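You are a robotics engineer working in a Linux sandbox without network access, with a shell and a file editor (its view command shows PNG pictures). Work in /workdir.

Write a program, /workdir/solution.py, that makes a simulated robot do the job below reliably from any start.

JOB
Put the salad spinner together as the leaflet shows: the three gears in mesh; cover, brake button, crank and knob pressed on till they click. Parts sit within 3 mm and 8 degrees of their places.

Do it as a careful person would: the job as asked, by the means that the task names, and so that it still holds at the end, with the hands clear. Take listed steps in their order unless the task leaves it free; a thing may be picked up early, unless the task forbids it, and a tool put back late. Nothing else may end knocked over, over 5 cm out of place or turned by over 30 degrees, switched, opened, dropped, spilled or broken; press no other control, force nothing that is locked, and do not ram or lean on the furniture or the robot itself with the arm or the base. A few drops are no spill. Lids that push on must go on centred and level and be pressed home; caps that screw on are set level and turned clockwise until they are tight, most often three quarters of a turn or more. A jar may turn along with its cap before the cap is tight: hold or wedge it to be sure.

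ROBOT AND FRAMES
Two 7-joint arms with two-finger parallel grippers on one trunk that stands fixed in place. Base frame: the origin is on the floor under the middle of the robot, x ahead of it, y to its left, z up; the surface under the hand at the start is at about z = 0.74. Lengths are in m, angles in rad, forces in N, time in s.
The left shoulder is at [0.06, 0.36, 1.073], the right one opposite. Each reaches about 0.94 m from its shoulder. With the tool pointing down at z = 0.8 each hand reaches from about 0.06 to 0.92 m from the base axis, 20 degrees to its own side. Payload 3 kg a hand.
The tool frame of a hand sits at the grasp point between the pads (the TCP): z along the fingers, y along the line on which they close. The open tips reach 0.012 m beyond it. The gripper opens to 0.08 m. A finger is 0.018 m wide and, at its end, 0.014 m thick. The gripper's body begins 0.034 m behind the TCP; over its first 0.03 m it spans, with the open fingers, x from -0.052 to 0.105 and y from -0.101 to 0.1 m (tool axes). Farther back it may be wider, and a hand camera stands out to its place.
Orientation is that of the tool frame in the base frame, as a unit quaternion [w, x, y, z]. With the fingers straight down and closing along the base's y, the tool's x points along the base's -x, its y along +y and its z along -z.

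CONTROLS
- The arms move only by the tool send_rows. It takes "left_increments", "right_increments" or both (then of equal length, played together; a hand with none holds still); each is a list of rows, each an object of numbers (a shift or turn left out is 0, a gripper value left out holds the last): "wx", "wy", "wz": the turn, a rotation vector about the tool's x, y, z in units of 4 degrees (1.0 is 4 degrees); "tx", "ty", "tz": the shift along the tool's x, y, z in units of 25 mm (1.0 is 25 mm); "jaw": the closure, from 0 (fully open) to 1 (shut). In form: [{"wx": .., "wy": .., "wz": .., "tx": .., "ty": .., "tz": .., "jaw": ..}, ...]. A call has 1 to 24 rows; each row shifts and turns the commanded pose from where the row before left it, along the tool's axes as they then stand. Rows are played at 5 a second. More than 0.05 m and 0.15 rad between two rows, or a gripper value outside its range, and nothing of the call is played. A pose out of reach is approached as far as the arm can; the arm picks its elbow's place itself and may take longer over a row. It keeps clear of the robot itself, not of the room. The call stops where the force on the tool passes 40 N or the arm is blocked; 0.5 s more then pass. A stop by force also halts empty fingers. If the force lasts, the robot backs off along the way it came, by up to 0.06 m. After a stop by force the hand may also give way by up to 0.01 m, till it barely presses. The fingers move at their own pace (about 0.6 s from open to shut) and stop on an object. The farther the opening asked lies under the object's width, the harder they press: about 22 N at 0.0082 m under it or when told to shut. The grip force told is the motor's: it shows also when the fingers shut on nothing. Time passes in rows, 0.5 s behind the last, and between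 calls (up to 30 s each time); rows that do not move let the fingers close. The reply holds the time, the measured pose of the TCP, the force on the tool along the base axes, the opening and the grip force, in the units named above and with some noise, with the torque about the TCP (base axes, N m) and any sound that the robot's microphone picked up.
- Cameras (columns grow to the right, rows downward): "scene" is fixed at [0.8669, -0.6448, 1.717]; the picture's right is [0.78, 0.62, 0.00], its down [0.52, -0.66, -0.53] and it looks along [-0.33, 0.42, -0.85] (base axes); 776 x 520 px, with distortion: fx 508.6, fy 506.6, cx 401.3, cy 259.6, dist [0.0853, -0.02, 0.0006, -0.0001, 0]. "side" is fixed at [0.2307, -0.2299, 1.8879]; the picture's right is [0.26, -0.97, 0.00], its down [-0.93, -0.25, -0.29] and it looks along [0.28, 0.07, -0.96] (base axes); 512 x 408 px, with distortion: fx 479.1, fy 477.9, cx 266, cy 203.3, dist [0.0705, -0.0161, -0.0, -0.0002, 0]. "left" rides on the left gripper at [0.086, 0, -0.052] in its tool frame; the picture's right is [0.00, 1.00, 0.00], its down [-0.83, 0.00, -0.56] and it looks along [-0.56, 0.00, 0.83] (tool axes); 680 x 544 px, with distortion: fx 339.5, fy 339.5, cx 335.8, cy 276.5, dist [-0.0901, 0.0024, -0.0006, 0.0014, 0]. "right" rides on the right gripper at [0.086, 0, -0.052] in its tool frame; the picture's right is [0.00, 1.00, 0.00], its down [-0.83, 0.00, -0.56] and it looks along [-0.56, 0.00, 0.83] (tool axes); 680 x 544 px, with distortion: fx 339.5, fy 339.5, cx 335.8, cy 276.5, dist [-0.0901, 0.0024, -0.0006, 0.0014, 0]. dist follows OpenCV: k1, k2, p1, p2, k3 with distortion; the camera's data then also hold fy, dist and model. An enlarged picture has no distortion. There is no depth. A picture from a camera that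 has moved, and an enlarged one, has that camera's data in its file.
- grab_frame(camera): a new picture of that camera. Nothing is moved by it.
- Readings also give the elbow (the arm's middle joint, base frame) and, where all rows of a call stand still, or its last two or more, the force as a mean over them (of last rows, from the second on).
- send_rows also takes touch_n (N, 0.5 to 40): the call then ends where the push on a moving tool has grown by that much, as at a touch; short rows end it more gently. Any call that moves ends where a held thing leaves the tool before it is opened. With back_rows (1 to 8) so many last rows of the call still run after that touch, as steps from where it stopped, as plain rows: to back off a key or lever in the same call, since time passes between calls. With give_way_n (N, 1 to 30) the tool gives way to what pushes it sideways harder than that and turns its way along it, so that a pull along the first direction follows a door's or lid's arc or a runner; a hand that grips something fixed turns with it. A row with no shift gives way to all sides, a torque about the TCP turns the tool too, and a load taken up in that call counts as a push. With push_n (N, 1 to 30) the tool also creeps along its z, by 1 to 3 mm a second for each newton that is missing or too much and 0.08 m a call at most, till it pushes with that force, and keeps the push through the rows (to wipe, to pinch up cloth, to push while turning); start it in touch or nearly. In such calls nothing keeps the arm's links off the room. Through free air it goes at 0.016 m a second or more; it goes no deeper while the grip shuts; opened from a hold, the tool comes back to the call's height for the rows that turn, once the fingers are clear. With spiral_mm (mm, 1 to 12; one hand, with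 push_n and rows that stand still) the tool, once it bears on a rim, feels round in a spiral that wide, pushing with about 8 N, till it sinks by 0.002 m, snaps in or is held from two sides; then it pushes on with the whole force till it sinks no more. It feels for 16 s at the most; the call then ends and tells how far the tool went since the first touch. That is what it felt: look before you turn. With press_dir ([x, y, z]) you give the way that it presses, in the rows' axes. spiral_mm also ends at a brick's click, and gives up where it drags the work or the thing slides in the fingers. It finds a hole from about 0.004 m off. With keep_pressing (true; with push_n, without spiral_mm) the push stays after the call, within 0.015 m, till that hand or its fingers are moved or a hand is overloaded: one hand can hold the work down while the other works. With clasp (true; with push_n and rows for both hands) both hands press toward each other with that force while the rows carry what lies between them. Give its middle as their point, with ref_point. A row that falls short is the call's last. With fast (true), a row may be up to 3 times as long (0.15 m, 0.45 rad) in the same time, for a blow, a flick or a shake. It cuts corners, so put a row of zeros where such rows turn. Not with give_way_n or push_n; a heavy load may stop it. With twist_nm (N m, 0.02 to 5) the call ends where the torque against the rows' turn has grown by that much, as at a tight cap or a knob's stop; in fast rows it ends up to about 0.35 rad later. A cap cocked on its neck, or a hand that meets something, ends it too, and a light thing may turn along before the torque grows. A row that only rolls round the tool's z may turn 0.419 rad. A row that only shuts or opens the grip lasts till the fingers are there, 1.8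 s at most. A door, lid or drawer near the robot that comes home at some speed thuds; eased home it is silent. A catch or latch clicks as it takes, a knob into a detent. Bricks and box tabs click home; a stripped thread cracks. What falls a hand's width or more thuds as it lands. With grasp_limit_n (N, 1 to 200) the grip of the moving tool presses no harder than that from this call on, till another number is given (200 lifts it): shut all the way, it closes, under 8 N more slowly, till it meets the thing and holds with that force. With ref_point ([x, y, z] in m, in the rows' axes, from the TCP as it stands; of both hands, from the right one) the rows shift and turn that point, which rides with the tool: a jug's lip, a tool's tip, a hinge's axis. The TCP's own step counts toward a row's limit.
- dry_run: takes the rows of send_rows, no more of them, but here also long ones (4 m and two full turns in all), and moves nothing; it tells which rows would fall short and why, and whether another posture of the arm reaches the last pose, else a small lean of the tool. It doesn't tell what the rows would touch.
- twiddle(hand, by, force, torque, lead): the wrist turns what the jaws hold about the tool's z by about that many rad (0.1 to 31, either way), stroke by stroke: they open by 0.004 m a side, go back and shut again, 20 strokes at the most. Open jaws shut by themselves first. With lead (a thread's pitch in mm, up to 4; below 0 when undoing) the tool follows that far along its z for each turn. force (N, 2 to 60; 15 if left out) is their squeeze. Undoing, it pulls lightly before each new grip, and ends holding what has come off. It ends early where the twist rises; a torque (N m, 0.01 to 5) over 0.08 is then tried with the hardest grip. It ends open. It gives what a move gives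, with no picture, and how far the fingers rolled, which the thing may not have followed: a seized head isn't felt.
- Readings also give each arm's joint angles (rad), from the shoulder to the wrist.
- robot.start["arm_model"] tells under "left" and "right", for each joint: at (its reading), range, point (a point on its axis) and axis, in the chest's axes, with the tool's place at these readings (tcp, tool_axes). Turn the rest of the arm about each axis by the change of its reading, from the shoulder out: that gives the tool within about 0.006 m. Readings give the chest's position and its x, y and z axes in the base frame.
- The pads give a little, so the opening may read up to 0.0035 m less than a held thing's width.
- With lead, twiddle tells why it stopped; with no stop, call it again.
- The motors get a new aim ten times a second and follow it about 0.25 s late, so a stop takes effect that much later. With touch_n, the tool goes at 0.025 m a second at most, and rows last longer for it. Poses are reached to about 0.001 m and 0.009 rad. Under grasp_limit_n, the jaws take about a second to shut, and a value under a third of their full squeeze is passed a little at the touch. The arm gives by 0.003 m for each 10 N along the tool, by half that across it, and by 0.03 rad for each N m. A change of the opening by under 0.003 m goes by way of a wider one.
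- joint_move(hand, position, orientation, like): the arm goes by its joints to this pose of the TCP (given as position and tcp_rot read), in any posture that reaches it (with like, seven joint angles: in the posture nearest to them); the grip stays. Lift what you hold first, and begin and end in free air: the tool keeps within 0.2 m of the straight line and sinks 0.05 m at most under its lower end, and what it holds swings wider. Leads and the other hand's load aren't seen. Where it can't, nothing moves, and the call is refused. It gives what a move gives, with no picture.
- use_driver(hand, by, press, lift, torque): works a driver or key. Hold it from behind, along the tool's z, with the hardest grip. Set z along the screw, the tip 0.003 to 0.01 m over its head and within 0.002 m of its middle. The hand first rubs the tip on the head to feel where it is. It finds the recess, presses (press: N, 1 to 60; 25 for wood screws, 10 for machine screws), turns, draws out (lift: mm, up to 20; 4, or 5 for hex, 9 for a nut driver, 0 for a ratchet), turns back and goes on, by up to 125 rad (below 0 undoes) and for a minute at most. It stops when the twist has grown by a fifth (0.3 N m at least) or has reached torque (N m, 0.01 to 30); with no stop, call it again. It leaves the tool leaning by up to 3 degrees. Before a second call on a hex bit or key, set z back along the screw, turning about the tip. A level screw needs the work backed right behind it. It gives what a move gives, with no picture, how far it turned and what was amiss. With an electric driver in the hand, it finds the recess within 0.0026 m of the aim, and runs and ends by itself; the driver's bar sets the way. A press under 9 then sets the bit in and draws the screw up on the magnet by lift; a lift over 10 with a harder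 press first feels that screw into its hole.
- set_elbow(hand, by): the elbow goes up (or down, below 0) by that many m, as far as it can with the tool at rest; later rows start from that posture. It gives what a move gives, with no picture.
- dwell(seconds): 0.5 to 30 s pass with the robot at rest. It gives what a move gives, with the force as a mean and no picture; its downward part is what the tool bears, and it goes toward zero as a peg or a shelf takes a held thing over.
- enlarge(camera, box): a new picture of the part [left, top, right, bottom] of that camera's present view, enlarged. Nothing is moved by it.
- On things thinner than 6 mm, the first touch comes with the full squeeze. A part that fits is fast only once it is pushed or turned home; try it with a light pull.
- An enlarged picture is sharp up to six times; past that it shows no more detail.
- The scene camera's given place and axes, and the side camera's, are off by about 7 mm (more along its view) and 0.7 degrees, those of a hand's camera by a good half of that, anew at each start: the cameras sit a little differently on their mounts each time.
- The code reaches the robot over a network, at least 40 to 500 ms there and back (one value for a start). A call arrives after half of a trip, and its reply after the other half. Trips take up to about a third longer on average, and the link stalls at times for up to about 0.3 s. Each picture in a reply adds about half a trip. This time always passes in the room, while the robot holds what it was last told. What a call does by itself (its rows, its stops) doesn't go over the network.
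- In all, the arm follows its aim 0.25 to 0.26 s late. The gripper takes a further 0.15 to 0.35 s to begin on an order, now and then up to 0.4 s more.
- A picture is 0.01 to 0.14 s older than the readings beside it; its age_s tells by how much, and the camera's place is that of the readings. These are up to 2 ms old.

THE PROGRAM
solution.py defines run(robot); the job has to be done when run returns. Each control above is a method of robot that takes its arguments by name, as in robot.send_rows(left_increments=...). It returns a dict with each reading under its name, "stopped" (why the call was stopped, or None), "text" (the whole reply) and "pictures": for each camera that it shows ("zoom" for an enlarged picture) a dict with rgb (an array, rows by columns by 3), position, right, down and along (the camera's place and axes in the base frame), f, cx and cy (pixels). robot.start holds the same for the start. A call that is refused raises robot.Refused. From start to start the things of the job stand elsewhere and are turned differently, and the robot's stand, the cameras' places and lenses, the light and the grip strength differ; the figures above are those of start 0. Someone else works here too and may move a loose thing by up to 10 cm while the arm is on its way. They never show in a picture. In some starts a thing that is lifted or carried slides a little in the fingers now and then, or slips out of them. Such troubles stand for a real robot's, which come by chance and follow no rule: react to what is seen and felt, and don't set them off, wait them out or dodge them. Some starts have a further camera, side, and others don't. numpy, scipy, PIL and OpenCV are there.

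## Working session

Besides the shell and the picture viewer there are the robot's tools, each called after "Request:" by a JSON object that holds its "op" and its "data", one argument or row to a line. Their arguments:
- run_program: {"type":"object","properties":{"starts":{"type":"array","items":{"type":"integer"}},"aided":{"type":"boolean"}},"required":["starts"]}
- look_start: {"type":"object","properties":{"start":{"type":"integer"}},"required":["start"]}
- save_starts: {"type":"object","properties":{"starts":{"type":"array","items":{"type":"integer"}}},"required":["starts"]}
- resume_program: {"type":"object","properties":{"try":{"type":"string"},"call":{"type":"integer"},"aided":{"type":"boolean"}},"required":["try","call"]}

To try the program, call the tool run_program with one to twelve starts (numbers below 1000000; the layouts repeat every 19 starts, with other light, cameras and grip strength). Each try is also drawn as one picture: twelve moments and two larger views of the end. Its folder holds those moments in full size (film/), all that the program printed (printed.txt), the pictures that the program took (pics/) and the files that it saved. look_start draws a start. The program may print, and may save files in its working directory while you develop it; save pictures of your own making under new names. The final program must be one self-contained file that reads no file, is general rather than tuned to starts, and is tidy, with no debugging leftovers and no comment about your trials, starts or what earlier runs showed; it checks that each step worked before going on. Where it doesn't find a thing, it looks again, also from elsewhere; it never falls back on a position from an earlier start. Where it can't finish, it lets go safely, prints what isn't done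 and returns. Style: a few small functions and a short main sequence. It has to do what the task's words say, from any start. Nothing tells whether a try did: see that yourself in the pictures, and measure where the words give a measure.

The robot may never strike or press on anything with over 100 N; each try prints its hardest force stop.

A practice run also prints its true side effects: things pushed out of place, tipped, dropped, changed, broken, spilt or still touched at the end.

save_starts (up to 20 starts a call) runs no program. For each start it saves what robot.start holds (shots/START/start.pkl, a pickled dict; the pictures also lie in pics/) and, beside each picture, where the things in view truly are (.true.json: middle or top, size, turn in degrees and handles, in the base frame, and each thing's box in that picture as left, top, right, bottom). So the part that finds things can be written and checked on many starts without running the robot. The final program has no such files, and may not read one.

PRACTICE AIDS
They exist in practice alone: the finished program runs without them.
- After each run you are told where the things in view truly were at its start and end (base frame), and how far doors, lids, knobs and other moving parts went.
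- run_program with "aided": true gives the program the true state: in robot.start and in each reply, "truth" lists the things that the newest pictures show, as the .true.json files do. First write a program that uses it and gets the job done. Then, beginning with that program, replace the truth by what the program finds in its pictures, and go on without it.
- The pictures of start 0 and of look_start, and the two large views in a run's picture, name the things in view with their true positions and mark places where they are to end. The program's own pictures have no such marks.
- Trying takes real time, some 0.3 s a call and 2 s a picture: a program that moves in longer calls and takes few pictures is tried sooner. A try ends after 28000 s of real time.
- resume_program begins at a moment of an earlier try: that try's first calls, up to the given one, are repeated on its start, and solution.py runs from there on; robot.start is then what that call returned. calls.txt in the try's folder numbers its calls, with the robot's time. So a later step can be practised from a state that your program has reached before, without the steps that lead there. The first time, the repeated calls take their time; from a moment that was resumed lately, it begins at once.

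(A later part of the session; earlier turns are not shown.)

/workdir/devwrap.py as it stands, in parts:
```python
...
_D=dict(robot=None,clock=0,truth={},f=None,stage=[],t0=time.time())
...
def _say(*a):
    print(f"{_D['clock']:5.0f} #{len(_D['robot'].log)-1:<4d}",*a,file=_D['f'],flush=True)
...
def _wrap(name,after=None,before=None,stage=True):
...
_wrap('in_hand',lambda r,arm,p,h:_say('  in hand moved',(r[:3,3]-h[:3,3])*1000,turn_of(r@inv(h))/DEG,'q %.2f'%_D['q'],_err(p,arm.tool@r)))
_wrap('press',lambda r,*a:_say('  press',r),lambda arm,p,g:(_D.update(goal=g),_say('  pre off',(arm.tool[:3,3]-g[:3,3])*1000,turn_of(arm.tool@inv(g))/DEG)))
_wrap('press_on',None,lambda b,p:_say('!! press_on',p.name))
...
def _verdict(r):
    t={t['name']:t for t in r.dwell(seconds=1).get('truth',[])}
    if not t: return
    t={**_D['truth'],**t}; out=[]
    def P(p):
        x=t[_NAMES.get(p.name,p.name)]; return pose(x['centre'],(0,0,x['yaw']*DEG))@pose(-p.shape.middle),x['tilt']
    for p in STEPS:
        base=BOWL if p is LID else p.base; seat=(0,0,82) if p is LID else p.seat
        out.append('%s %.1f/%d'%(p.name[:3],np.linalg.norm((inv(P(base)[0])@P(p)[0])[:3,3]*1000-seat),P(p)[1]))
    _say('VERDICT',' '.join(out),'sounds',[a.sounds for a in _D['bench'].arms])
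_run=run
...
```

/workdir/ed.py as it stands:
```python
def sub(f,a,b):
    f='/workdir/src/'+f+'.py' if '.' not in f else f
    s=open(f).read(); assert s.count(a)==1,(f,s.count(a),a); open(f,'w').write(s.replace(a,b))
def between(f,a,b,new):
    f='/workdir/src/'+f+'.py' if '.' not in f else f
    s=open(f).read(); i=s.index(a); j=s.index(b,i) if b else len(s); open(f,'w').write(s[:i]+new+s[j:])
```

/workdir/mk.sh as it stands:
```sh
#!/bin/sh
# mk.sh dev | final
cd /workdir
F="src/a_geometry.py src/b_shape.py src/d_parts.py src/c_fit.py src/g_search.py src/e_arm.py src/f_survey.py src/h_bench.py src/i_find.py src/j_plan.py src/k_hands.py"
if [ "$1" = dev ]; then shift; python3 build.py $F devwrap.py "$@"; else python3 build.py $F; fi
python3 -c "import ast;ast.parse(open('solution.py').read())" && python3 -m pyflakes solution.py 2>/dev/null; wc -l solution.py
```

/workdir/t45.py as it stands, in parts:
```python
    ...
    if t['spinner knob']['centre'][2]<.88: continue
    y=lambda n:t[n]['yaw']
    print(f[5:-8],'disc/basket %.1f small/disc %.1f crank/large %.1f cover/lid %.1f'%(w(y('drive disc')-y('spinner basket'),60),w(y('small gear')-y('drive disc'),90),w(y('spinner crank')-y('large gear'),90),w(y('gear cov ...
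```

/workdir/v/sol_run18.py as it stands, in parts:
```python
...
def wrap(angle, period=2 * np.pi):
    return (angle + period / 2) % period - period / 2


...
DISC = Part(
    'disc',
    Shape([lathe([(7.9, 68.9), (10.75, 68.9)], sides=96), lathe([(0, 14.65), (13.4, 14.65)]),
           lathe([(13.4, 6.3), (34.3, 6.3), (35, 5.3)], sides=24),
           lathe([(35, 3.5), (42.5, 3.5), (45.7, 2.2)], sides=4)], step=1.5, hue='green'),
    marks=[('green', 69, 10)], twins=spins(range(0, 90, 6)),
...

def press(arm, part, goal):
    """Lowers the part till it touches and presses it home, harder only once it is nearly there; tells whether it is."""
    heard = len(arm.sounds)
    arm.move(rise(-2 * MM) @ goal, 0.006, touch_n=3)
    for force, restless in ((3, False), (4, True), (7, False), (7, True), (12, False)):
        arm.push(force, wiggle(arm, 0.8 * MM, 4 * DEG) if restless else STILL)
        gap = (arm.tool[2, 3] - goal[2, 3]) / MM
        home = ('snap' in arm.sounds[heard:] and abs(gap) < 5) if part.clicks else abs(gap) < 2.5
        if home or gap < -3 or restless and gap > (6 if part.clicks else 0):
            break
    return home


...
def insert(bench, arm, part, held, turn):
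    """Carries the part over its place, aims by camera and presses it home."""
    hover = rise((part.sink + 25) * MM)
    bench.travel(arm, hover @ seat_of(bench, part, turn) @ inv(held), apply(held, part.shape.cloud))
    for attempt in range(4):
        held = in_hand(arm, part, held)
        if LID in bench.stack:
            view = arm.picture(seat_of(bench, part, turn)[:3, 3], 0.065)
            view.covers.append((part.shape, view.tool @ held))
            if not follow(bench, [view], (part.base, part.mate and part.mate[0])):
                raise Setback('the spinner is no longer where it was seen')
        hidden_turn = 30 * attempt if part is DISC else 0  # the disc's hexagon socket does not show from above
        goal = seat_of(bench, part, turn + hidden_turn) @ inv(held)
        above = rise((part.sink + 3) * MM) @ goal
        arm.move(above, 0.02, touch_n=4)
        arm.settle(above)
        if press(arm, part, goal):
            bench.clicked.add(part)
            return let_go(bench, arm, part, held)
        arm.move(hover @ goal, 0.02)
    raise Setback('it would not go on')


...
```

View /workdir/pics/x.png

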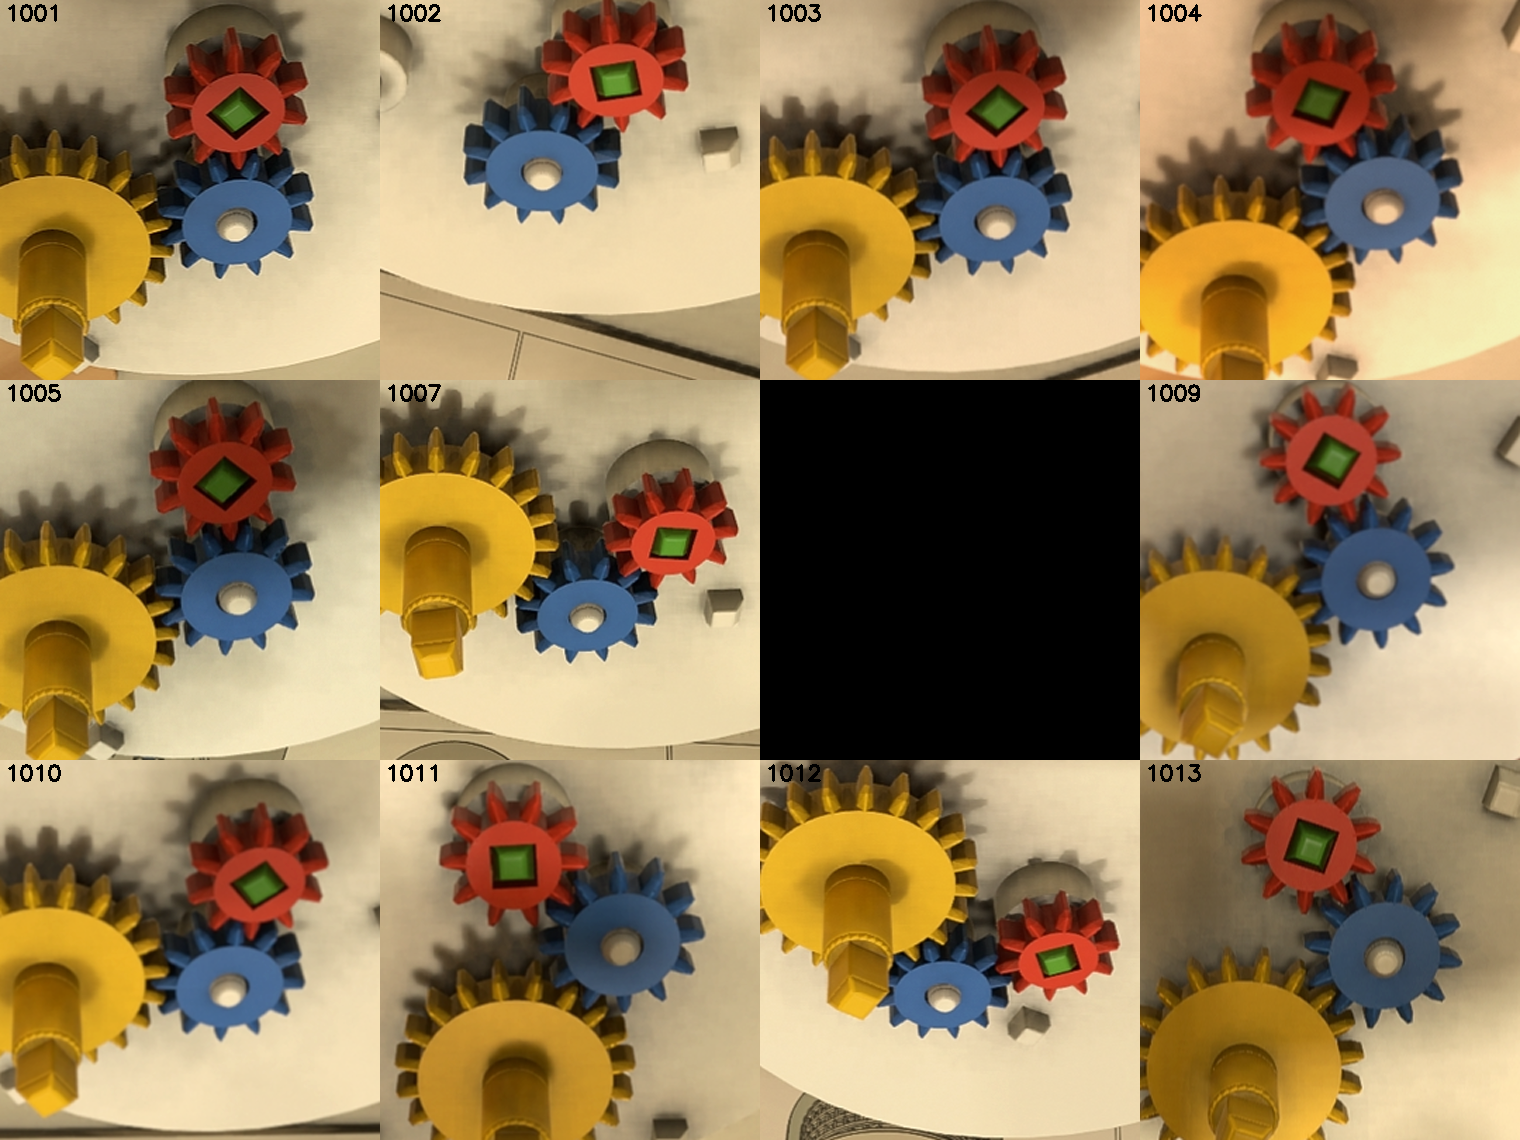

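```bash
cd /workdir; cat > /tmp/e.py <<'EOF'
import sys; sys.path.insert(0,'/workdir')
from ed import *
sub('k_hands','''def press(arm, part, goal):''','''def press(arm, part, goal, insist):''')
sub('k_hands','''        if home or gap < -3 or restless and gap > (6 if part.clicks else 0):''','''        if home or not insist or gap < -3 or restless and gap > (6 if part.clicks else 0):''')
sub('k_hands','''        if press(arm, part, goal):''','''        if press(arm, part, goal, insist=part is not DISC or attempt > 1):''')
sub('devwrap.py','''lambda arm,p,g:(_D.update(goal=g)''','''lambda arm,p,g,**k:(_D.update(goal=g)''')
sub('devwrap.py','''_wrap('press',lambda r,*a:''','''_wrap('press',lambda r,*a,**k:''')
sub('devwrap.py','''    _say('VERDICT',' '.join(out),''','''    y=lambda n:t[n]['yaw']
    _say('VERDICT',' '.join(out),'hex %d sq %d'%(wrap(y('drive disc')-y('spinner basket'),60),wrap(y('small gear')-y('drive disc'),90)),''')
EOF
python3 /tmp/e.py; ./mk.sh dev; sed -i 's/f\[-45:\]/f[-70:]/' t47.py
```

```text
1599 solution.py
```

Request:
{"op": "run_program", "data": {
  "starts": [102,103,104,105,106,107,113,121,122,123,124,125],
  "aided": true
}}

```text
start 102: the program ran to its end; ended at 1041 s after 571 calls; force stops 0; side effects: none; picture: runs/019_start102/film.png
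truly, at the start (base frame, m): spinner bowl middle [0.595, -0.037, 0.784], turned -84.0 degrees; spinner basket middle [0.622, 0.355, 0.786], turned 158.0 degrees; drive disc middle [0.638, 0.155, 0.775], turned -90.0 degrees; spinner lid middle [0.618, -0.243, 0.768], turned -90.0 degrees; small gear middle [0.398, 0.277, 0.744], turned -169.0 degrees; idler gear middle [0.413, 0.173, 0.745], turned 43.0 degrees; large gear middle [0.447, -0.052, 0.76], turned 23.0 degrees; gear cover middle [0.547, -0.516, 0.766], turned -177.0 degrees; brake button middle [0.395, -0.234, 0.751], turned 142.0 degrees; spinner crank middle [0.453, -0.356, 0.765], turned -60.0 degrees; spinner knob middle [0.594, -0.412, 0.766], turned -28.0 degrees; prep board middle [0.588, 0.245, 0.746], turned -90.0 degrees; prep board middle [0.576, -0.321, 0.746], turned -90.0 degrees
truly, at the end (base frame, m): spinner bowl middle [0.596, -0.036, 0.784], turned -85.0 degrees; spinner basket middle [0.596, -0.036, 0.782], turned 151.0 degrees; drive disc middle [0.596, -0.036, 0.829], turned -90.0 degrees; spinner lid middle [0.596, -0.037, 0.838], turned -87.0 degrees; small gear middle [0.596, -0.036, 0.847], turned -90.0 degrees; idler gear middle [0.615, -0.051, 0.847], turned 35.0 degrees; large gear middle [0.598, -0.082, 0.863], turned 5.0 degrees; gear cover middle [0.597, -0.065, 0.851], turned -86.0 degrees; brake button middle [0.592, 0.017, 0.843], turned 142.0 degrees; spinner crank middle [0.597, -0.064, 0.884], turned 95.0 degrees; spinner knob middle [0.595, -0.044, 0.892], turned -13.0 degrees
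basket: it slipped out of the fingers
knob: it slipped out of the fingers
knob: it is no longer where it was seen
The salad spinner is put together.

start 103: the program ran to its end; ended at 909 s after 489 calls; force stops 0; side effects: none; picture: runs/019_start103/film.png
truly, at the start (base frame, m): spinner bowl middle [0.68, -0.045, 0.784], turned -90.0 degrees; spinner basket middle [0.777, 0.325, 0.786], turned 88.0 degrees; drive disc middle [0.747, 0.14, 0.775], turned -170.0 degrees; spinner lid middle [0.726, -0.243, 0.768], turned -90.0 degrees; small gear middle [0.561, 0.265, 0.756], turned 70.0 degrees; idler gear middle [0.547, -0.098, 0.745], turned 97.0 degrees; large gear middle [0.568, 0.41, 0.769], turned 168.0 degrees; gear cover middle [0.812, -0.475, 0.768], turned 102.0 degrees; brake button middle [0.501, -0.271, 0.751], turned -88.0 degrees; spinner crank middle [0.54, -0.263, 0.753], turned -82.0 degrees; spinner knob middle [0.66, -0.395, 0.766], turned 127.0 degrees; prep board middle [0.684, -0.321, 0.746], turned -90.0 degrees; prep board middle [0.684, 0.231, 0.746], turned -90.0 degrees
truly, at the end (base frame, m): spinner bowl middle [0.68, -0.045, 0.784], turned -90.0 degrees; spinner basket middle [0.681, -0.045, 0.782], turned 88.0 degrees; drive disc middle [0.681, -0.045, 0.829], turned -147.0 degrees; spinner lid middle [0.681, -0.045, 0.838], turned -60.0 degrees; small gear middle [0.681, -0.045, 0.847], turned 129.0 degrees; idler gear middle [0.705, -0.05, 0.847], turned -134.0 degrees; large gear middle [0.704, -0.084, 0.863], turned -157.0 degrees; gear cover middle [0.695, -0.07, 0.851], turned -60.0 degrees; brake button middle [0.654, 0.001, 0.843], turned -57.0 degrees; spinner crank middle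 [0.695, -0.068, 0.884], turned 120.0 degrees; spinner knob middle [0.686, -0.051, 0.892], turned 121.0 degrees
The salad spinner is put together.

start 104: the program ran to its end; ended at 1004 s after 528 calls; force stops 0; side effects: none; picture: runs/019_start104/film.png
truly, at the start (base frame, m): spinner bowl middle [0.72, -0.15, 0.784], turned 2.0 degrees; spinner basket middle [0.828, 0.236, 0.784], turned -151.0 degrees; drive disc middle [0.763, 0.049, 0.775], turned 90.0 degrees; spinner lid middle [0.726, -0.343, 0.768], turned -90.0 degrees; small gear middle [0.671, 0.267, 0.756], turned 176.0 degrees; idler gear middle [0.511, 0.136, 0.745], turned -60.0 degrees; large gear middle [0.527, 0.004, 0.766], turned -89.0 degrees; gear cover middle [0.768, -0.615, 0.767], turned -78.0 degrees; brake button middle [0.633, -0.623, 0.751], turned -26.0 degrees; spinner crank middle [0.515, -0.336, 0.753], turned 161.0 degrees; spinner knob middle [0.506, -0.253, 0.754], turned 125.0 degrees; prep board middle [0.684, 0.131, 0.746], turned -90.0 degrees; prep board middle [0.684, -0.421, 0.746], turned -90.0 degrees
truly, at the end (base frame, m): spinner bowl middle [0.72, -0.15, 0.784], turned 2.0 degrees; spinner basket middle [0.72, -0.15, 0.782], turned -180.0 degrees; drive disc middle [0.72, -0.149, 0.829], turned 120.0 degrees; spinner lid middle [0.72, -0.149, 0.838], turned -58.0 degrees; small gear middle [0.72, -0.149, 0.847], turned 122.0 degrees; idler gear middle [0.745, -0.152, 0.847], turned -56.0 degrees; large gear middle [0.744, -0.187, 0.863], turned -61.0 degrees; gear cover middle [0.735, -0.173, 0.851], turned -58.0 degrees; brake button middle [0.691, -0.103, 0.843], turned -20.0 degrees; spinner crank middle [0.735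, -0.171, 0.884], turned 119.0 degrees; spinner knob middle [0.726, -0.154, 0.892], turned 119.0 degrees
cover: it is no longer where it was seen
The salad spinner is put together.

start 105: the program ran to its end; ended at 1163 s after 568 calls; force stops 0; side effects: none; picture: runs/019_start105/film.png
truly, at the start (base frame, m): spinner bowl middle [0.641, 0.002, 0.784], turned -93.0 degrees; spinner basket middle [0.722, 0.464, 0.784], turned -90.0 degrees; drive disc middle [0.623, 0.189, 0.775], turned 88.0 degrees; spinner lid middle [0.679, -0.254, 0.768], turned -89.0 degrees; small gear middle [0.497, 0.123, 0.752], turned -70.0 degrees; idler gear middle [0.447, 0.242, 0.745], turned 144.0 degrees; large gear middle [0.478, 0.378, 0.766], turned -170.0 degrees; gear cover middle [0.678, -0.473, 0.766], turned -10.0 degrees; brake button middle [0.459, -0.046, 0.751], turned 92.0 degrees; spinner crank middle [0.514, -0.471, 0.753], turned 86.0 degrees; spinner knob middle [0.468, -0.37, 0.752], turned -89.0 degrees; prep board middle [0.634, 0.281, 0.746], turned -90.0 degrees; prep board middle [0.634, -0.271, 0.746], turned -90.0 degrees; spinner leaflet middle [0.924, -0.042, 0.873], turned -100.0 degrees
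truly, at the end (base frame, m): spinner bowl middle [0.642, 0.003, 0.784], turned -92.0 degrees; spinner basket middle [0.642, 0.003, 0.782], turned -113.0 degrees; drive disc middle [0.642, 0.003, 0.829], turned 133.0 degrees; spinner lid middle [0.642, 0.003, 0.838], turned -58.0 degrees; small gear middle [0.642, 0.003, 0.847], turned 138.0 degrees; idler gear middle [0.667, 0.0, 0.847], turned 138.0 degrees; large gear middle [0.666, -0.035, 0.863], turned 128.0 degrees; gear cover middle [0.657, -0.02, 0.851], turned -58.0 degrees; brake button middle [0.614, 0.049, 0.843], turned 91.0 degrees; spinner crank middle [0.655, -0.021, 0.884], turned 128.0 degrees; spinner knob middle [0.643, -0.005, 0.892], turned -75.0 degrees
basket: it slipped out of the fingers
crank: it slipped out of the fingers
The salad spinner is put together.

start 106: the program ran to its end; ended at 914 s after 508 calls; force stops 0; side effects: none; picture: runs/019_start106/film.png
truly, at the start (base frame, m): spinner bowl middle [0.689, -0.045, 0.784], turned -90.0 degrees; spinner basket middle [0.809, 0.36, 0.786], turned 42.0 degrees; drive disc middle [0.728, 0.141, 0.775], turned 11.0 degrees; spinner lid middle [0.726, -0.243, 0.768], turned -90.0 degrees; small gear middle [0.583, 0.279, 0.756], turned 54.0 degrees; idler gear middle [0.547, 0.139, 0.751], turned -108.0 degrees; large gear middle [0.596, 0.434, 0.76], turned -28.0 degrees; gear cover middle [0.702, -0.431, 0.771], turned -81.0 degrees; brake button middle [0.472, -0.192, 0.75], turned 80.0 degrees; spinner crank middle [0.534, -0.271, 0.76], turned 166.0 degrees; spinner knob middle [0.53, -0.47, 0.754], turned -118.0 degrees; prep board middle [0.695, 0.236, 0.746], turned -93.0 degrees; prep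 board middle [0.684, -0.321, 0.746], turned -90.0 degrees
truly, at the end (base frame, m): spinner bowl middle [0.766, -0.049, 0.784], turned -88.0 degrees; spinner basket middle [0.766, -0.049, 0.782], turned 27.0 degrees; drive disc middle [0.767, -0.049, 0.829], turned 28.0 degrees; spinner lid middle [0.767, -0.049, 0.838], turned -59.0 degrees; small gear middle [0.767, -0.049, 0.847], turned 118.0 degrees; idler gear middle [0.792, -0.053, 0.847], turned -149.0 degrees; large gear middle [0.79, -0.088, 0.863], turned -148.0 degrees; gear cover middle [0.782, -0.073, 0.851], turned -59.0 degrees; brake button middle [0.739, -0.003, 0.843], turned 172.0 degrees; spinner crank middle [0.781, -0.073, 0.884], turned 122.0 degrees; spinner knob middle [0.77, -0.056, 0.892], turned -117.0 degrees
The salad spinner is put together.

start 107: the program ran to its end; ended at 996 s after 483 calls; force stops 0; side effects: none; picture: runs/019_start107/film.png
truly, at the start (base frame, m): spinner bowl middle [0.486, -0.033, 0.784], turned -85.0 degrees; spinner basket middle [0.422, 0.481, 0.78], turned 31.0 degrees; drive disc middle [0.505, 0.249, 0.775], turned -104.0 degrees; spinner lid middle [0.521, -0.244, 0.768], turned -89.0 degrees; small gear middle [0.696, 0.267, 0.744], turned -86.0 degrees; idler gear middle [0.294, 0.182, 0.745], turned 50.0 degrees; large gear middle [0.334, -0.074, 0.76], turned 67.0 degrees; gear cover middle [0.558, -0.464, 0.771], turned -134.0 degrees; brake button middle [0.365, -0.306, 0.763], turned 36.0 degrees; spinner crank middle [0.302, -0.195, 0.753], turned -146.0 degrees; spinner knob middle [0.362, -0.476, 0.766], turned -90.0 degrees; prep board middle [0.48, -0.322, 0.746], turned -89.0 degrees; spinner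 leaflet middle [0.763, -0.004, 0.873], turned -98.0 degrees; prep board middle [0.472, 0.263, 0.746], turned -92.0 degrees
truly, at the end (base frame, m): spinner bowl middle [0.485, -0.033, 0.784], turned -85.0 degrees; spinner basket middle [0.485, -0.033, 0.782], turned 26.0 degrees; drive disc middle [0.485, -0.033, 0.829], turned -89.0 degrees; spinner lid middle [0.486, -0.033, 0.838], turned -89.0 degrees; small gear middle [0.485, -0.033, 0.847], turned -90.0 degrees; idler gear middle [0.505, -0.049, 0.847], turned 62.0 degrees; large gear middle [0.487, -0.078, 0.863], turned 90.0 degrees; gear cover middle [0.486, -0.061, 0.851], turned -89.0 degrees; brake button middle [0.485, 0.021, 0.843], turned 39.0 degrees; spinner crank middle [0.487, -0.06, 0.884], turned 90.0 degrees; spinner knob middle [0.487, -0.04, 0.892], turned -95.0 degrees
knob: it is no longer where it was seen
The salad spinner is put together.

start 113: the program ran to its end; ended at 911 s after 489 calls; force stops 0; side effects: none; picture: runs/019_start113/film.png
truly, at the start (base frame, m): spinner bowl middle [0.535, -0.091, 0.784], turned -94.0 degrees; spinner basket middle [0.601, 0.35, 0.786], turned 151.0 degrees; drive disc middle [0.576, 0.095, 0.775], turned -91.0 degrees; spinner lid middle [0.576, -0.293, 0.768], turned -90.0 degrees; small gear middle [0.465, 0.278, 0.756], turned -125.0 degrees; idler gear middle [0.368, -0.081, 0.745], turned 109.0 degrees; large gear middle [0.344, -0.155, 0.76], turned 130.0 degrees; gear cover middle [0.678, -0.472, 0.769], turned 73.0 degrees; brake button middle [0.371, -0.462, 0.751], turned 152.0 degrees; spinner crank middle [0.529, -0.565, 0.753], turned 162.0 degrees; spinner knob middle [0.39, -0.351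, 0.754], turned -78.0 degrees; prep board middle [0.528, 0.186, 0.746], turned -91.0 degrees; prep board middle [0.534, -0.371, 0.746], turned -90.0 degrees; spinner leaflet middle [0.803, -0.1, 0.873], turned -93.0 degrees
truly, at the end (base frame, m): spinner bowl middle [0.536, -0.091, 0.784], turned -93.0 degrees; spinner basket middle [0.536, -0.091, 0.782], turned 152.0 degrees; drive disc middle [0.536, -0.091, 0.829], turned -29.0 degrees; spinner lid middle [0.537, -0.09, 0.838], turned -122.0 degrees; small gear middle [0.536, -0.09, 0.847], turned -119.0 degrees; idler gear middle [0.545, -0.114, 0.847], turned 147.0 degrees; large gear middle [0.513, -0.129, 0.863], turned 149.0 degrees; gear cover middle [0.522, -0.114, 0.851], turned -122.0 degrees; brake button middle [0.565, -0.045, 0.843], turned 149.0 degrees; spinner crank middle [0.523, -0.113, 0.884], turned 59.0 degrees; spinner knob middle [0.533, -0.097, 0.892], turned -78.0 degrees
The salad spinner is put together.

start 121: the program ran to its end; ended at 964 s after 488 calls; force stops 0; side effects: none; picture: runs/019_start121/film.png
truly, at the start (base frame, m): spinner bowl middle [0.595, -0.037, 0.784], turned -84.0 degrees; spinner basket middle [0.622, 0.355, 0.786], turned 158.0 degrees; drive disc middle [0.638, 0.155, 0.775], turned -90.0 degrees; spinner lid middle [0.618, -0.243, 0.768], turned -90.0 degrees; small gear middle [0.398, 0.277, 0.744], turned -169.0 degrees; idler gear middle [0.413, 0.173, 0.745], turned 43.0 degrees; large gear middle [0.447, -0.052, 0.76], turned 23.0 degrees; gear cover middle [0.547, -0.516, 0.766], turned -177.0 degrees; brake button middle [0.395, -0.234, 0.751], turned 142.0 degrees; spinner crank middle [0.453,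 -0.356, 0.765], turned -60.0 degrees; spinner knob middle [0.594, -0.412, 0.766], turned -28.0 degrees; prep board middle [0.576, -0.321, 0.746], turned -90.0 degrees; prep board middle [0.588, 0.245, 0.746], turned -90.0 degrees
truly, at the end (base frame, m): spinner bowl middle [0.595, -0.037, 0.784], turned -84.0 degrees; spinner basket middle [0.595, -0.037, 0.782], turned 174.0 degrees; drive disc middle [0.595, -0.037, 0.829], turned -62.0 degrees; spinner lid middle [0.595, -0.037, 0.838], turned -60.0 degrees; small gear middle [0.595, -0.037, 0.847], turned 122.0 degrees; idler gear middle [0.619, -0.041, 0.847], turned 59.0 degrees; large gear middle [0.618, -0.076, 0.863], turned 30.0 degrees; gear cover middle [0.609, -0.061, 0.851], turned -61.0 degrees; brake button middle [0.568, 0.01, 0.843], turned 144.0 degrees; spinner crank middle [0.608, -0.06, 0.884], turned 121.0 degrees; spinner knob middle [0.599, -0.044, 0.892], turned -29.0 degrees
cover: it is no longer where it was seen
The salad spinner is put together.

start 122: the program ran to its end; ended at 1212 s after 506 calls; force stops 0; side effects: none; picture: runs/019_start122/film.png
truly, at the start (base frame, m): spinner bowl middle [0.68, -0.045, 0.784], turned -90.0 degrees; spinner basket middle [0.777, 0.325, 0.786], turned 88.0 degrees; drive disc middle [0.747, 0.14, 0.775], turned -170.0 degrees; spinner lid middle [0.726, -0.243, 0.768], turned -90.0 degrees; small gear middle [0.561, 0.265, 0.756], turned 70.0 degrees; idler gear middle [0.547, -0.098, 0.745], turned 97.0 degrees; large gear middle [0.568, 0.41, 0.769], turned 168.0 degrees; gear cover middle [0.812, -0.475, 0.768], turned 102.0 degrees; brake button middle [0.501, -0.271, 0.751], turned -88.0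 degrees; spinner crank middle [0.54, -0.263, 0.753], turned -82.0 degrees; spinner knob middle [0.66, -0.395, 0.766], turned 127.0 degrees; prep board middle [0.684, -0.321, 0.746], turned -90.0 degrees; prep board middle [0.684, 0.231, 0.746], turned -90.0 degrees
truly, at the end (base frame, m): spinner bowl middle [0.68, -0.046, 0.784], turned -90.0 degrees; spinner basket middle [0.68, -0.046, 0.782], turned 93.0 degrees; drive disc middle [0.68, -0.045, 0.829], turned -146.0 degrees; spinner lid middle [0.68, -0.045, 0.838], turned -58.0 degrees; small gear middle [0.68, -0.045, 0.847], turned 128.0 degrees; idler gear middle [0.705, -0.048, 0.847], turned -179.0 degrees; large gear middle [0.705, -0.083, 0.863], turned -148.0 degrees; gear cover middle [0.695, -0.069, 0.851], turned -57.0 degrees; brake button middle [0.651, 0.0, 0.843], turned -33.0 degrees; spinner crank middle [0.695, -0.068, 0.884], turned 122.0 degrees; spinner knob middle [0.685, -0.051, 0.892], turned 130.0 degrees
large gear: it is no longer where it was seen
The salad spinner is put together.

start 123: the program ran to its end; ended at 872 s after 470 calls; force stops 0; side effects: none; picture: runs/019_start123/film.png
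truly, at the start (base frame, m): spinner bowl middle [0.72, -0.15, 0.784], turned 2.0 degrees; spinner basket middle [0.828, 0.236, 0.784], turned -151.0 degrees; drive disc middle [0.763, 0.049, 0.775], turned 90.0 degrees; spinner lid middle [0.726, -0.343, 0.768], turned -90.0 degrees; small gear middle [0.671, 0.267, 0.756], turned 176.0 degrees; idler gear middle [0.511, 0.136, 0.745], turned -60.0 degrees; large gear middle [0.527, 0.004, 0.766], turned -89.0 degrees; gear cover middle [0.768, -0.615, 0.767], turned -78.0 degrees; brake button middle [0.633, -0.623, 0.751], turned -26.0 degrees; spinner crank middle [0.515, -0.336, 0.753], turned 161.0 degrees; spinner knob middle [0.506, -0.253, 0.754], turned 125.0 degrees; prep board middle [0.684, 0.131, 0.746], turned -90.0 degrees; prep board middle [0.684, -0.421, 0.746], turned -90.0 degrees
truly, at the end (base frame, m): spinner bowl middle [0.72, -0.15, 0.784], turned 2.0 degrees; spinner basket middle [0.72, -0.149, 0.782], turned -173.0 degrees; drive disc middle [0.72, -0.149, 0.829], turned 67.0 degrees; spinner lid middle [0.721, -0.149, 0.838], turned -117.0 degrees; small gear middle [0.72, -0.149, 0.847], turned 74.0 degrees; idler gear middle [0.73, -0.172, 0.847], turned -10.0 degrees; large gear middle [0.701, -0.19, 0.863], turned -125.0 degrees; gear cover middle [0.708, -0.174, 0.851], turned -117.0 degrees; brake button middle [0.746, -0.101, 0.843], turned -23.0 degrees; spinner crank middle [0.711, -0.175, 0.884], turned 56.0 degrees; spinner knob middle [0.722, -0.159, 0.892], turned 118.0 degrees
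The salad spinner is put together.

start 124: the program ran to its end; ended at 1038 s after 523 calls; force stops 0; side effects: none; picture: runs/019_start124/film.png
truly, at the start (base frame, m): spinner bowl middle [0.641, 0.002, 0.784], turned -93.0 degrees; spinner basket middle [0.722, 0.464, 0.784], turned -90.0 degrees; drive disc middle [0.623, 0.189, 0.775], turned 88.0 degrees; spinner lid middle [0.679, -0.254, 0.768], turned -89.0 degrees; small gear middle [0.497, 0.123, 0.752], turned -70.0 degrees; idler gear middle [0.447, 0.242, 0.745], turned 144.0 degrees; large gear middle [0.478, 0.378, 0.766], turned -170.0 degrees; gear cover middle [0.678, -0.473, 0.766], turned -10.0 degrees; brake button middle [0.459, -0.046, 0.751], turned 92.0 degrees; spinner crank middle [0.514, -0.471, 0.753], turned 86.0 degrees; spinner knob middle [0.468, -0.37, 0.752], turned -89.0 degrees; prep board middle [0.634, -0.271, 0.746], turned -90.0 degrees; prep board middle [0.634, 0.281, 0.746], turned -90.0 degrees; spinner leaflet middle [0.924, -0.043, 0.873], turned -100.0 degrees
truly, at the end (base frame, m): spinner bowl middle [0.641, 0.002, 0.784], turned -92.0 degrees; spinner basket middle [0.641, 0.003, 0.782], turned -112.0 degrees; drive disc middle [0.641, 0.003, 0.829], turned 122.0 degrees; spinner lid middle [0.642, 0.002, 0.838], turned -58.0 degrees; small gear middle [0.641, 0.003, 0.847], turned -60.0 degrees; idler gear middle [0.667, -0.001, 0.847], turned 154.0 degrees; large gear middle [0.666, -0.036, 0.863], turned 120.0 degrees; gear cover middle [0.657, -0.021, 0.851], turned -58.0 degrees; brake button middle [0.613, 0.048, 0.843], turned 93.0 degrees; spinner crank middle [0.657, -0.02, 0.884], turned 120.0 degrees;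 spinner knob middle [0.647, -0.003, 0.892], turned -73.0 degrees
cover: it is no longer where it was seen
The salad spinner is put together.

start 125: the program ran to its end; ended at 1007 s after 469 calls; force stops 0; side effects: none; picture: runs/019_start125/film.png
truly, at the start (base frame, m): spinner bowl middle [0.689, -0.045, 0.784], turned -90.0 degrees; spinner basket middle [0.809, 0.36, 0.786], turned 42.0 degrees; drive disc middle [0.728, 0.141, 0.775], turned 11.0 degrees; spinner lid middle [0.726, -0.243, 0.768], turned -90.0 degrees; small gear middle [0.583, 0.279, 0.756], turned 54.0 degrees; idler gear middle [0.547, 0.139, 0.751], turned -108.0 degrees; large gear middle [0.596, 0.434, 0.76], turned -28.0 degrees; gear cover middle [0.702, -0.431, 0.771], turned -81.0 degrees; brake button middle [0.472, -0.192, 0.75], turned 80.0 degrees; spinner crank middle [0.534, -0.271, 0.76], turned 166.0 degrees; spinner knob middle [0.53, -0.47, 0.754], turned -118.0 degrees; prep board middle [0.695, 0.236, 0.746], turned -93.0 degrees; prep board middle [0.684, -0.321, 0.746], turned -90.0 degrees
truly, at the end (base frame, m): spinner bowl middle [0.689, -0.046, 0.784], turned -90.0 degrees; spinner basket middle [0.689, -0.046, 0.782], turned 57.0 degrees; drive disc middle [0.689, -0.046, 0.829], turned 0.0 degrees; spinner lid middle [0.689, -0.045, 0.838], turned -92.0 degrees; small gear middle [0.689, -0.046, 0.847], turned 91.0 degrees; idler gear middle [0.708, -0.061, 0.847], turned -123.0 degrees; large gear middle [0.688, -0.09, 0.863], turned -1.0 degrees; gear cover middle [0.688, -0.073, 0.851], turned -91.0 degrees; brake button middle [0.69, 0.009, 0.843], turned 143.0 degrees; spinner crank middle [0.689, -0.072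, 0.884], turned 89.0 degrees; spinner knob middle [0.689, -0.052, 0.892], turned -94.0 degrees
The salad spinner is put together.
```

```bash
cd /workdir; cp solution.py v/sol_run19_dev.py; for d in runs/019_*; do echo -n "${d: -3} "; grep VERDICT $d/trace.txt | sed -E 's/.*VERDICT //; s/sounds//; s/snap/s/g'; done; for s in 103 105 107 124 125; do echo == $s; sed -n '/===== disc/,/===== lid/p' runs/019_start$s/trace.txt | grep -E "push|press|in place" | cut -c12-75 | tr -s ' '; done | head -60
```

```text
102 bas 0.0/0 dis 0.3/0 lid 1.2/0 sma 1.0/0 idl 1.2/0 lar 1.1/3 cov 0.5/0 bra 1.2/0 cra 1.5/3 kno 1.6/3 hex -1 sq 0  ['', 'ssss']
103 bas 1.0/0 dis 0.3/0 lid 1.2/0 sma 0.0/0 idl 1.0/0 lar 1.0/3 cov 0.8/0 bra 0.8/0 cra 1.7/3 kno 1.4/3 hex 5 sq 6  ['', 'ssss']
104 bas 0.0/0 dis 1.1/0 lid 1.2/0 sma 0.0/0 idl 0.5/0 lar 1.2/3 cov 0.3/0 bra 0.4/0 cra 1.7/3 kno 1.3/3 hex 0 sq 2  ['', 'ssss']
105 bas 0.0/0 dis 0.3/0 lid 0.7/0 sma 0.0/0 idl 0.5/0 lar 1.2/3 cov 0.8/0 bra 0.7/0 cra 1.3/3 kno 1.6/3 hex 6 sq 5  ['s', 'sthudss']
106 bas 0.0/0 dis 1.1/0 lid 1.2/0 sma 0.0/0 idl 0.6/0 lar 0.9/3 cov 0.6/0 bra 0.3/0 cra 1.1/3 kno 1.7/3 hex 1 sq 0  ['', 'ssss']
107 bas 0.0/0 dis 0.3/0 lid 1.2/0 sma 1.0/0 idl 0.6/0 lar 1.1/3 cov 0.5/0 bra 0.1/0 cra 1.4/3 kno 1.5/3 hex 5 sq -1  ['', 'ssss']
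113 bas 0.0/0 dis 0.3/0 lid 1.6/0 sma 1.0/1 idl 0.5/0 lar 0.6/3 cov 0.3/0 bra 1.0/0 cra 2.1/3 kno 1.2/3 hex -1 sq 0  ['', 'ssss']
121 bas 0.0/0 dis 0.3/0 lid 0.7/0 sma 0.0/0 idl 0.4/0 lar 1.0/3 cov 0.3/0 bra 0.2/0 cra 2.1/3 kno 1.5/3 hex 4 sq 4  ['', 'ssss']
122 bas 0.0/0 dis 1.1/0 lid 1.2/0 sma 0.0/0 idl 0.5/0 lar 1.3/3 cov 0.3/0 bra 0.9/0 cra 1.5/3 kno 1.5/3 hex 1 sq 4  ['', 'ssss']
123 bas 1.0/0 dis 0.3/0 lid 1.6/0 sma 1.0/0 idl 0.9/0 lar 1.0/3 cov 0.3/0 bra 0.5/0 cra 1.4/3 kno 1.3/3 hex 0 sq 7  ['', 'ssss']
124 bas 1.0/0 dis 0.3/0 lid 1.2/0 sma 1.4/0 idl 0.5/0 lar 1.2/3 cov 0.8/0 bra 0.4/0 cra 1.7/3 kno 1.4/3 hex -6 sq -2  ['s', 'sss']
125 bas 0.0/0 dis 0.3/0 lid 1.2/0 sma 1.0/0 idl 0.7/0 lar 1.2/3 cov 0.1/0 bra 0.9/0 cra 1.6/3 kno 1.6/3 hex 3 sq 1  ['', 'ssss']
== 103
 push touch off [0.1 0.1 0. ] F [-0.3, 0.0, 1.7] open 0.0124 
 push 3 off [0.2 0. 0. ] F [-0.42, 0.26, 2.44] open 0.0124 
 press True
 in place disc True [ 0.7 -0.1 -0.1] rel yaw 0.2
== 105
 push touch off [ 0.6 -0.4 4.9] F [0.2, 0.3, 0.0] open 0.012
 push 3 off [ 0.6 -0.7 4.8] F [-0.91, 0.23, 2.52] open 0.012
 press False
 push touch off [-0.1 -0.4 -0.2] F [0.7, -0.5, -0.1] open 0.0
 push 3 off [-0. -0.5 -0.3] F [-0.41, 0.53, 2.63] open 0.012
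 press True
 in place disc True [-0.3 -0.5 -0.3] rel yaw 31.2
== 107
 push touch off [ 0.3 -0.3 5.2] F [-0.1, 0.2, 0.2] open 0.01
 push 3 off [ 0.3 -0.4 5.1] F [-0.79, 0.58, 2.51] open 0.012
 press False
 push touch off [-0.1 0.1 0.2] F [-0.3, 0.0, 0.4] open 0.01
 push 3 off [-0.6 -0.2 0.3] F [0.83, 0.86, 2.49] open 0.0122
 press True
 in place disc True [-0.2 0.5 0.2] rel yaw -29.5
== 124
 push touch off [0.5 0. 5.9] F [-0.3, -1.3, 0.6] open 0.0124
 push 3 off [ 0.1 -0.2 5.9] F [0.08, -0.84, 2.31] open 0.012
 press False
 push touch off [ 0.4 -0.4 5.2] F [0.0, -0.5, 0.4] open 0.01
 push 3 off [ 0.2 -0.2 5.2] F [0.34, -1.01, 2.62] open 0.012
 press False
 push touch off [ 1.1 -0.6 5.5] F [0.7, 0.1, 0.7] open 0.012
 push 3 off [ 0.2 -0.6 5.8] F [0.78, 0.07, 2.36] open 0.0124
 push 4 off [ 0.9 -0.8 0.8] F [-0.9, 0.5, 3.9] open 0.0124 
 press True
 in place disc True [0. 0.1 0.6] rel yaw 120.9
== 125
 push touch off [0.5 0.1 0.2] F [0.3, 0.4, 0.2] open 0.0127 s
 push 3 off [ 0.6 -0. 0.2] F [-0.42, 0.24, 2.45] open 0.012
 press True
 in place disc True [ 0.6 0.2 -0.1] rel yaw -60.3
```

```bash
cd /workdir; cat exp6.py; ./mk.sh dev exp6.py
```

```text
# ---- experiment: forced slips in the real sequence
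_rng=[None]; _dropped=set(); _tr=Bench.travel; _send=Arm.send
def _travel(s,arm,goal,load=None):
    if _rng[0] is None: _rng[0]=np.random.default_rng(int(abs(_D['robot'].start['pictures']['scene']['position'][0]*1e6)))
    st=_D['stage'][-1]; arm._slip=None
    if load is not None and st.startswith('insert') and st not in _dropped:
        _dropped.add(st)
        if _rng[0].random()<0.35: arm._slip=_rng[0].uniform(.2,1)
    return _tr(s,arm,goal,load)
def _sendx(s,rows,**k):
    u=getattr(s,'_slip',None)
    if u is None: return _send(s,rows,**k)
    s._slip=None; n=max(3,int(u*len(rows))); rows=[dict(r) for r in rows[:n]]
    rows[-2]['jaw']=float(max(0,1-(s.opening+.012)/.08))
    _say('FORCED SLIP',_D['stage'][-1],'u %.2f'%u)
    _send(s,rows); _send(s,[{}]*4); _say('   at',s.tool[:3,3]*1000,'bowl',_D['bench'].hints[BOWL]*1000); s.open(0)
    raise Setback('it slipped out of the fingers (forced)')
Bench.travel=_travel; Arm.send=_sendx
1619 solution.py
```

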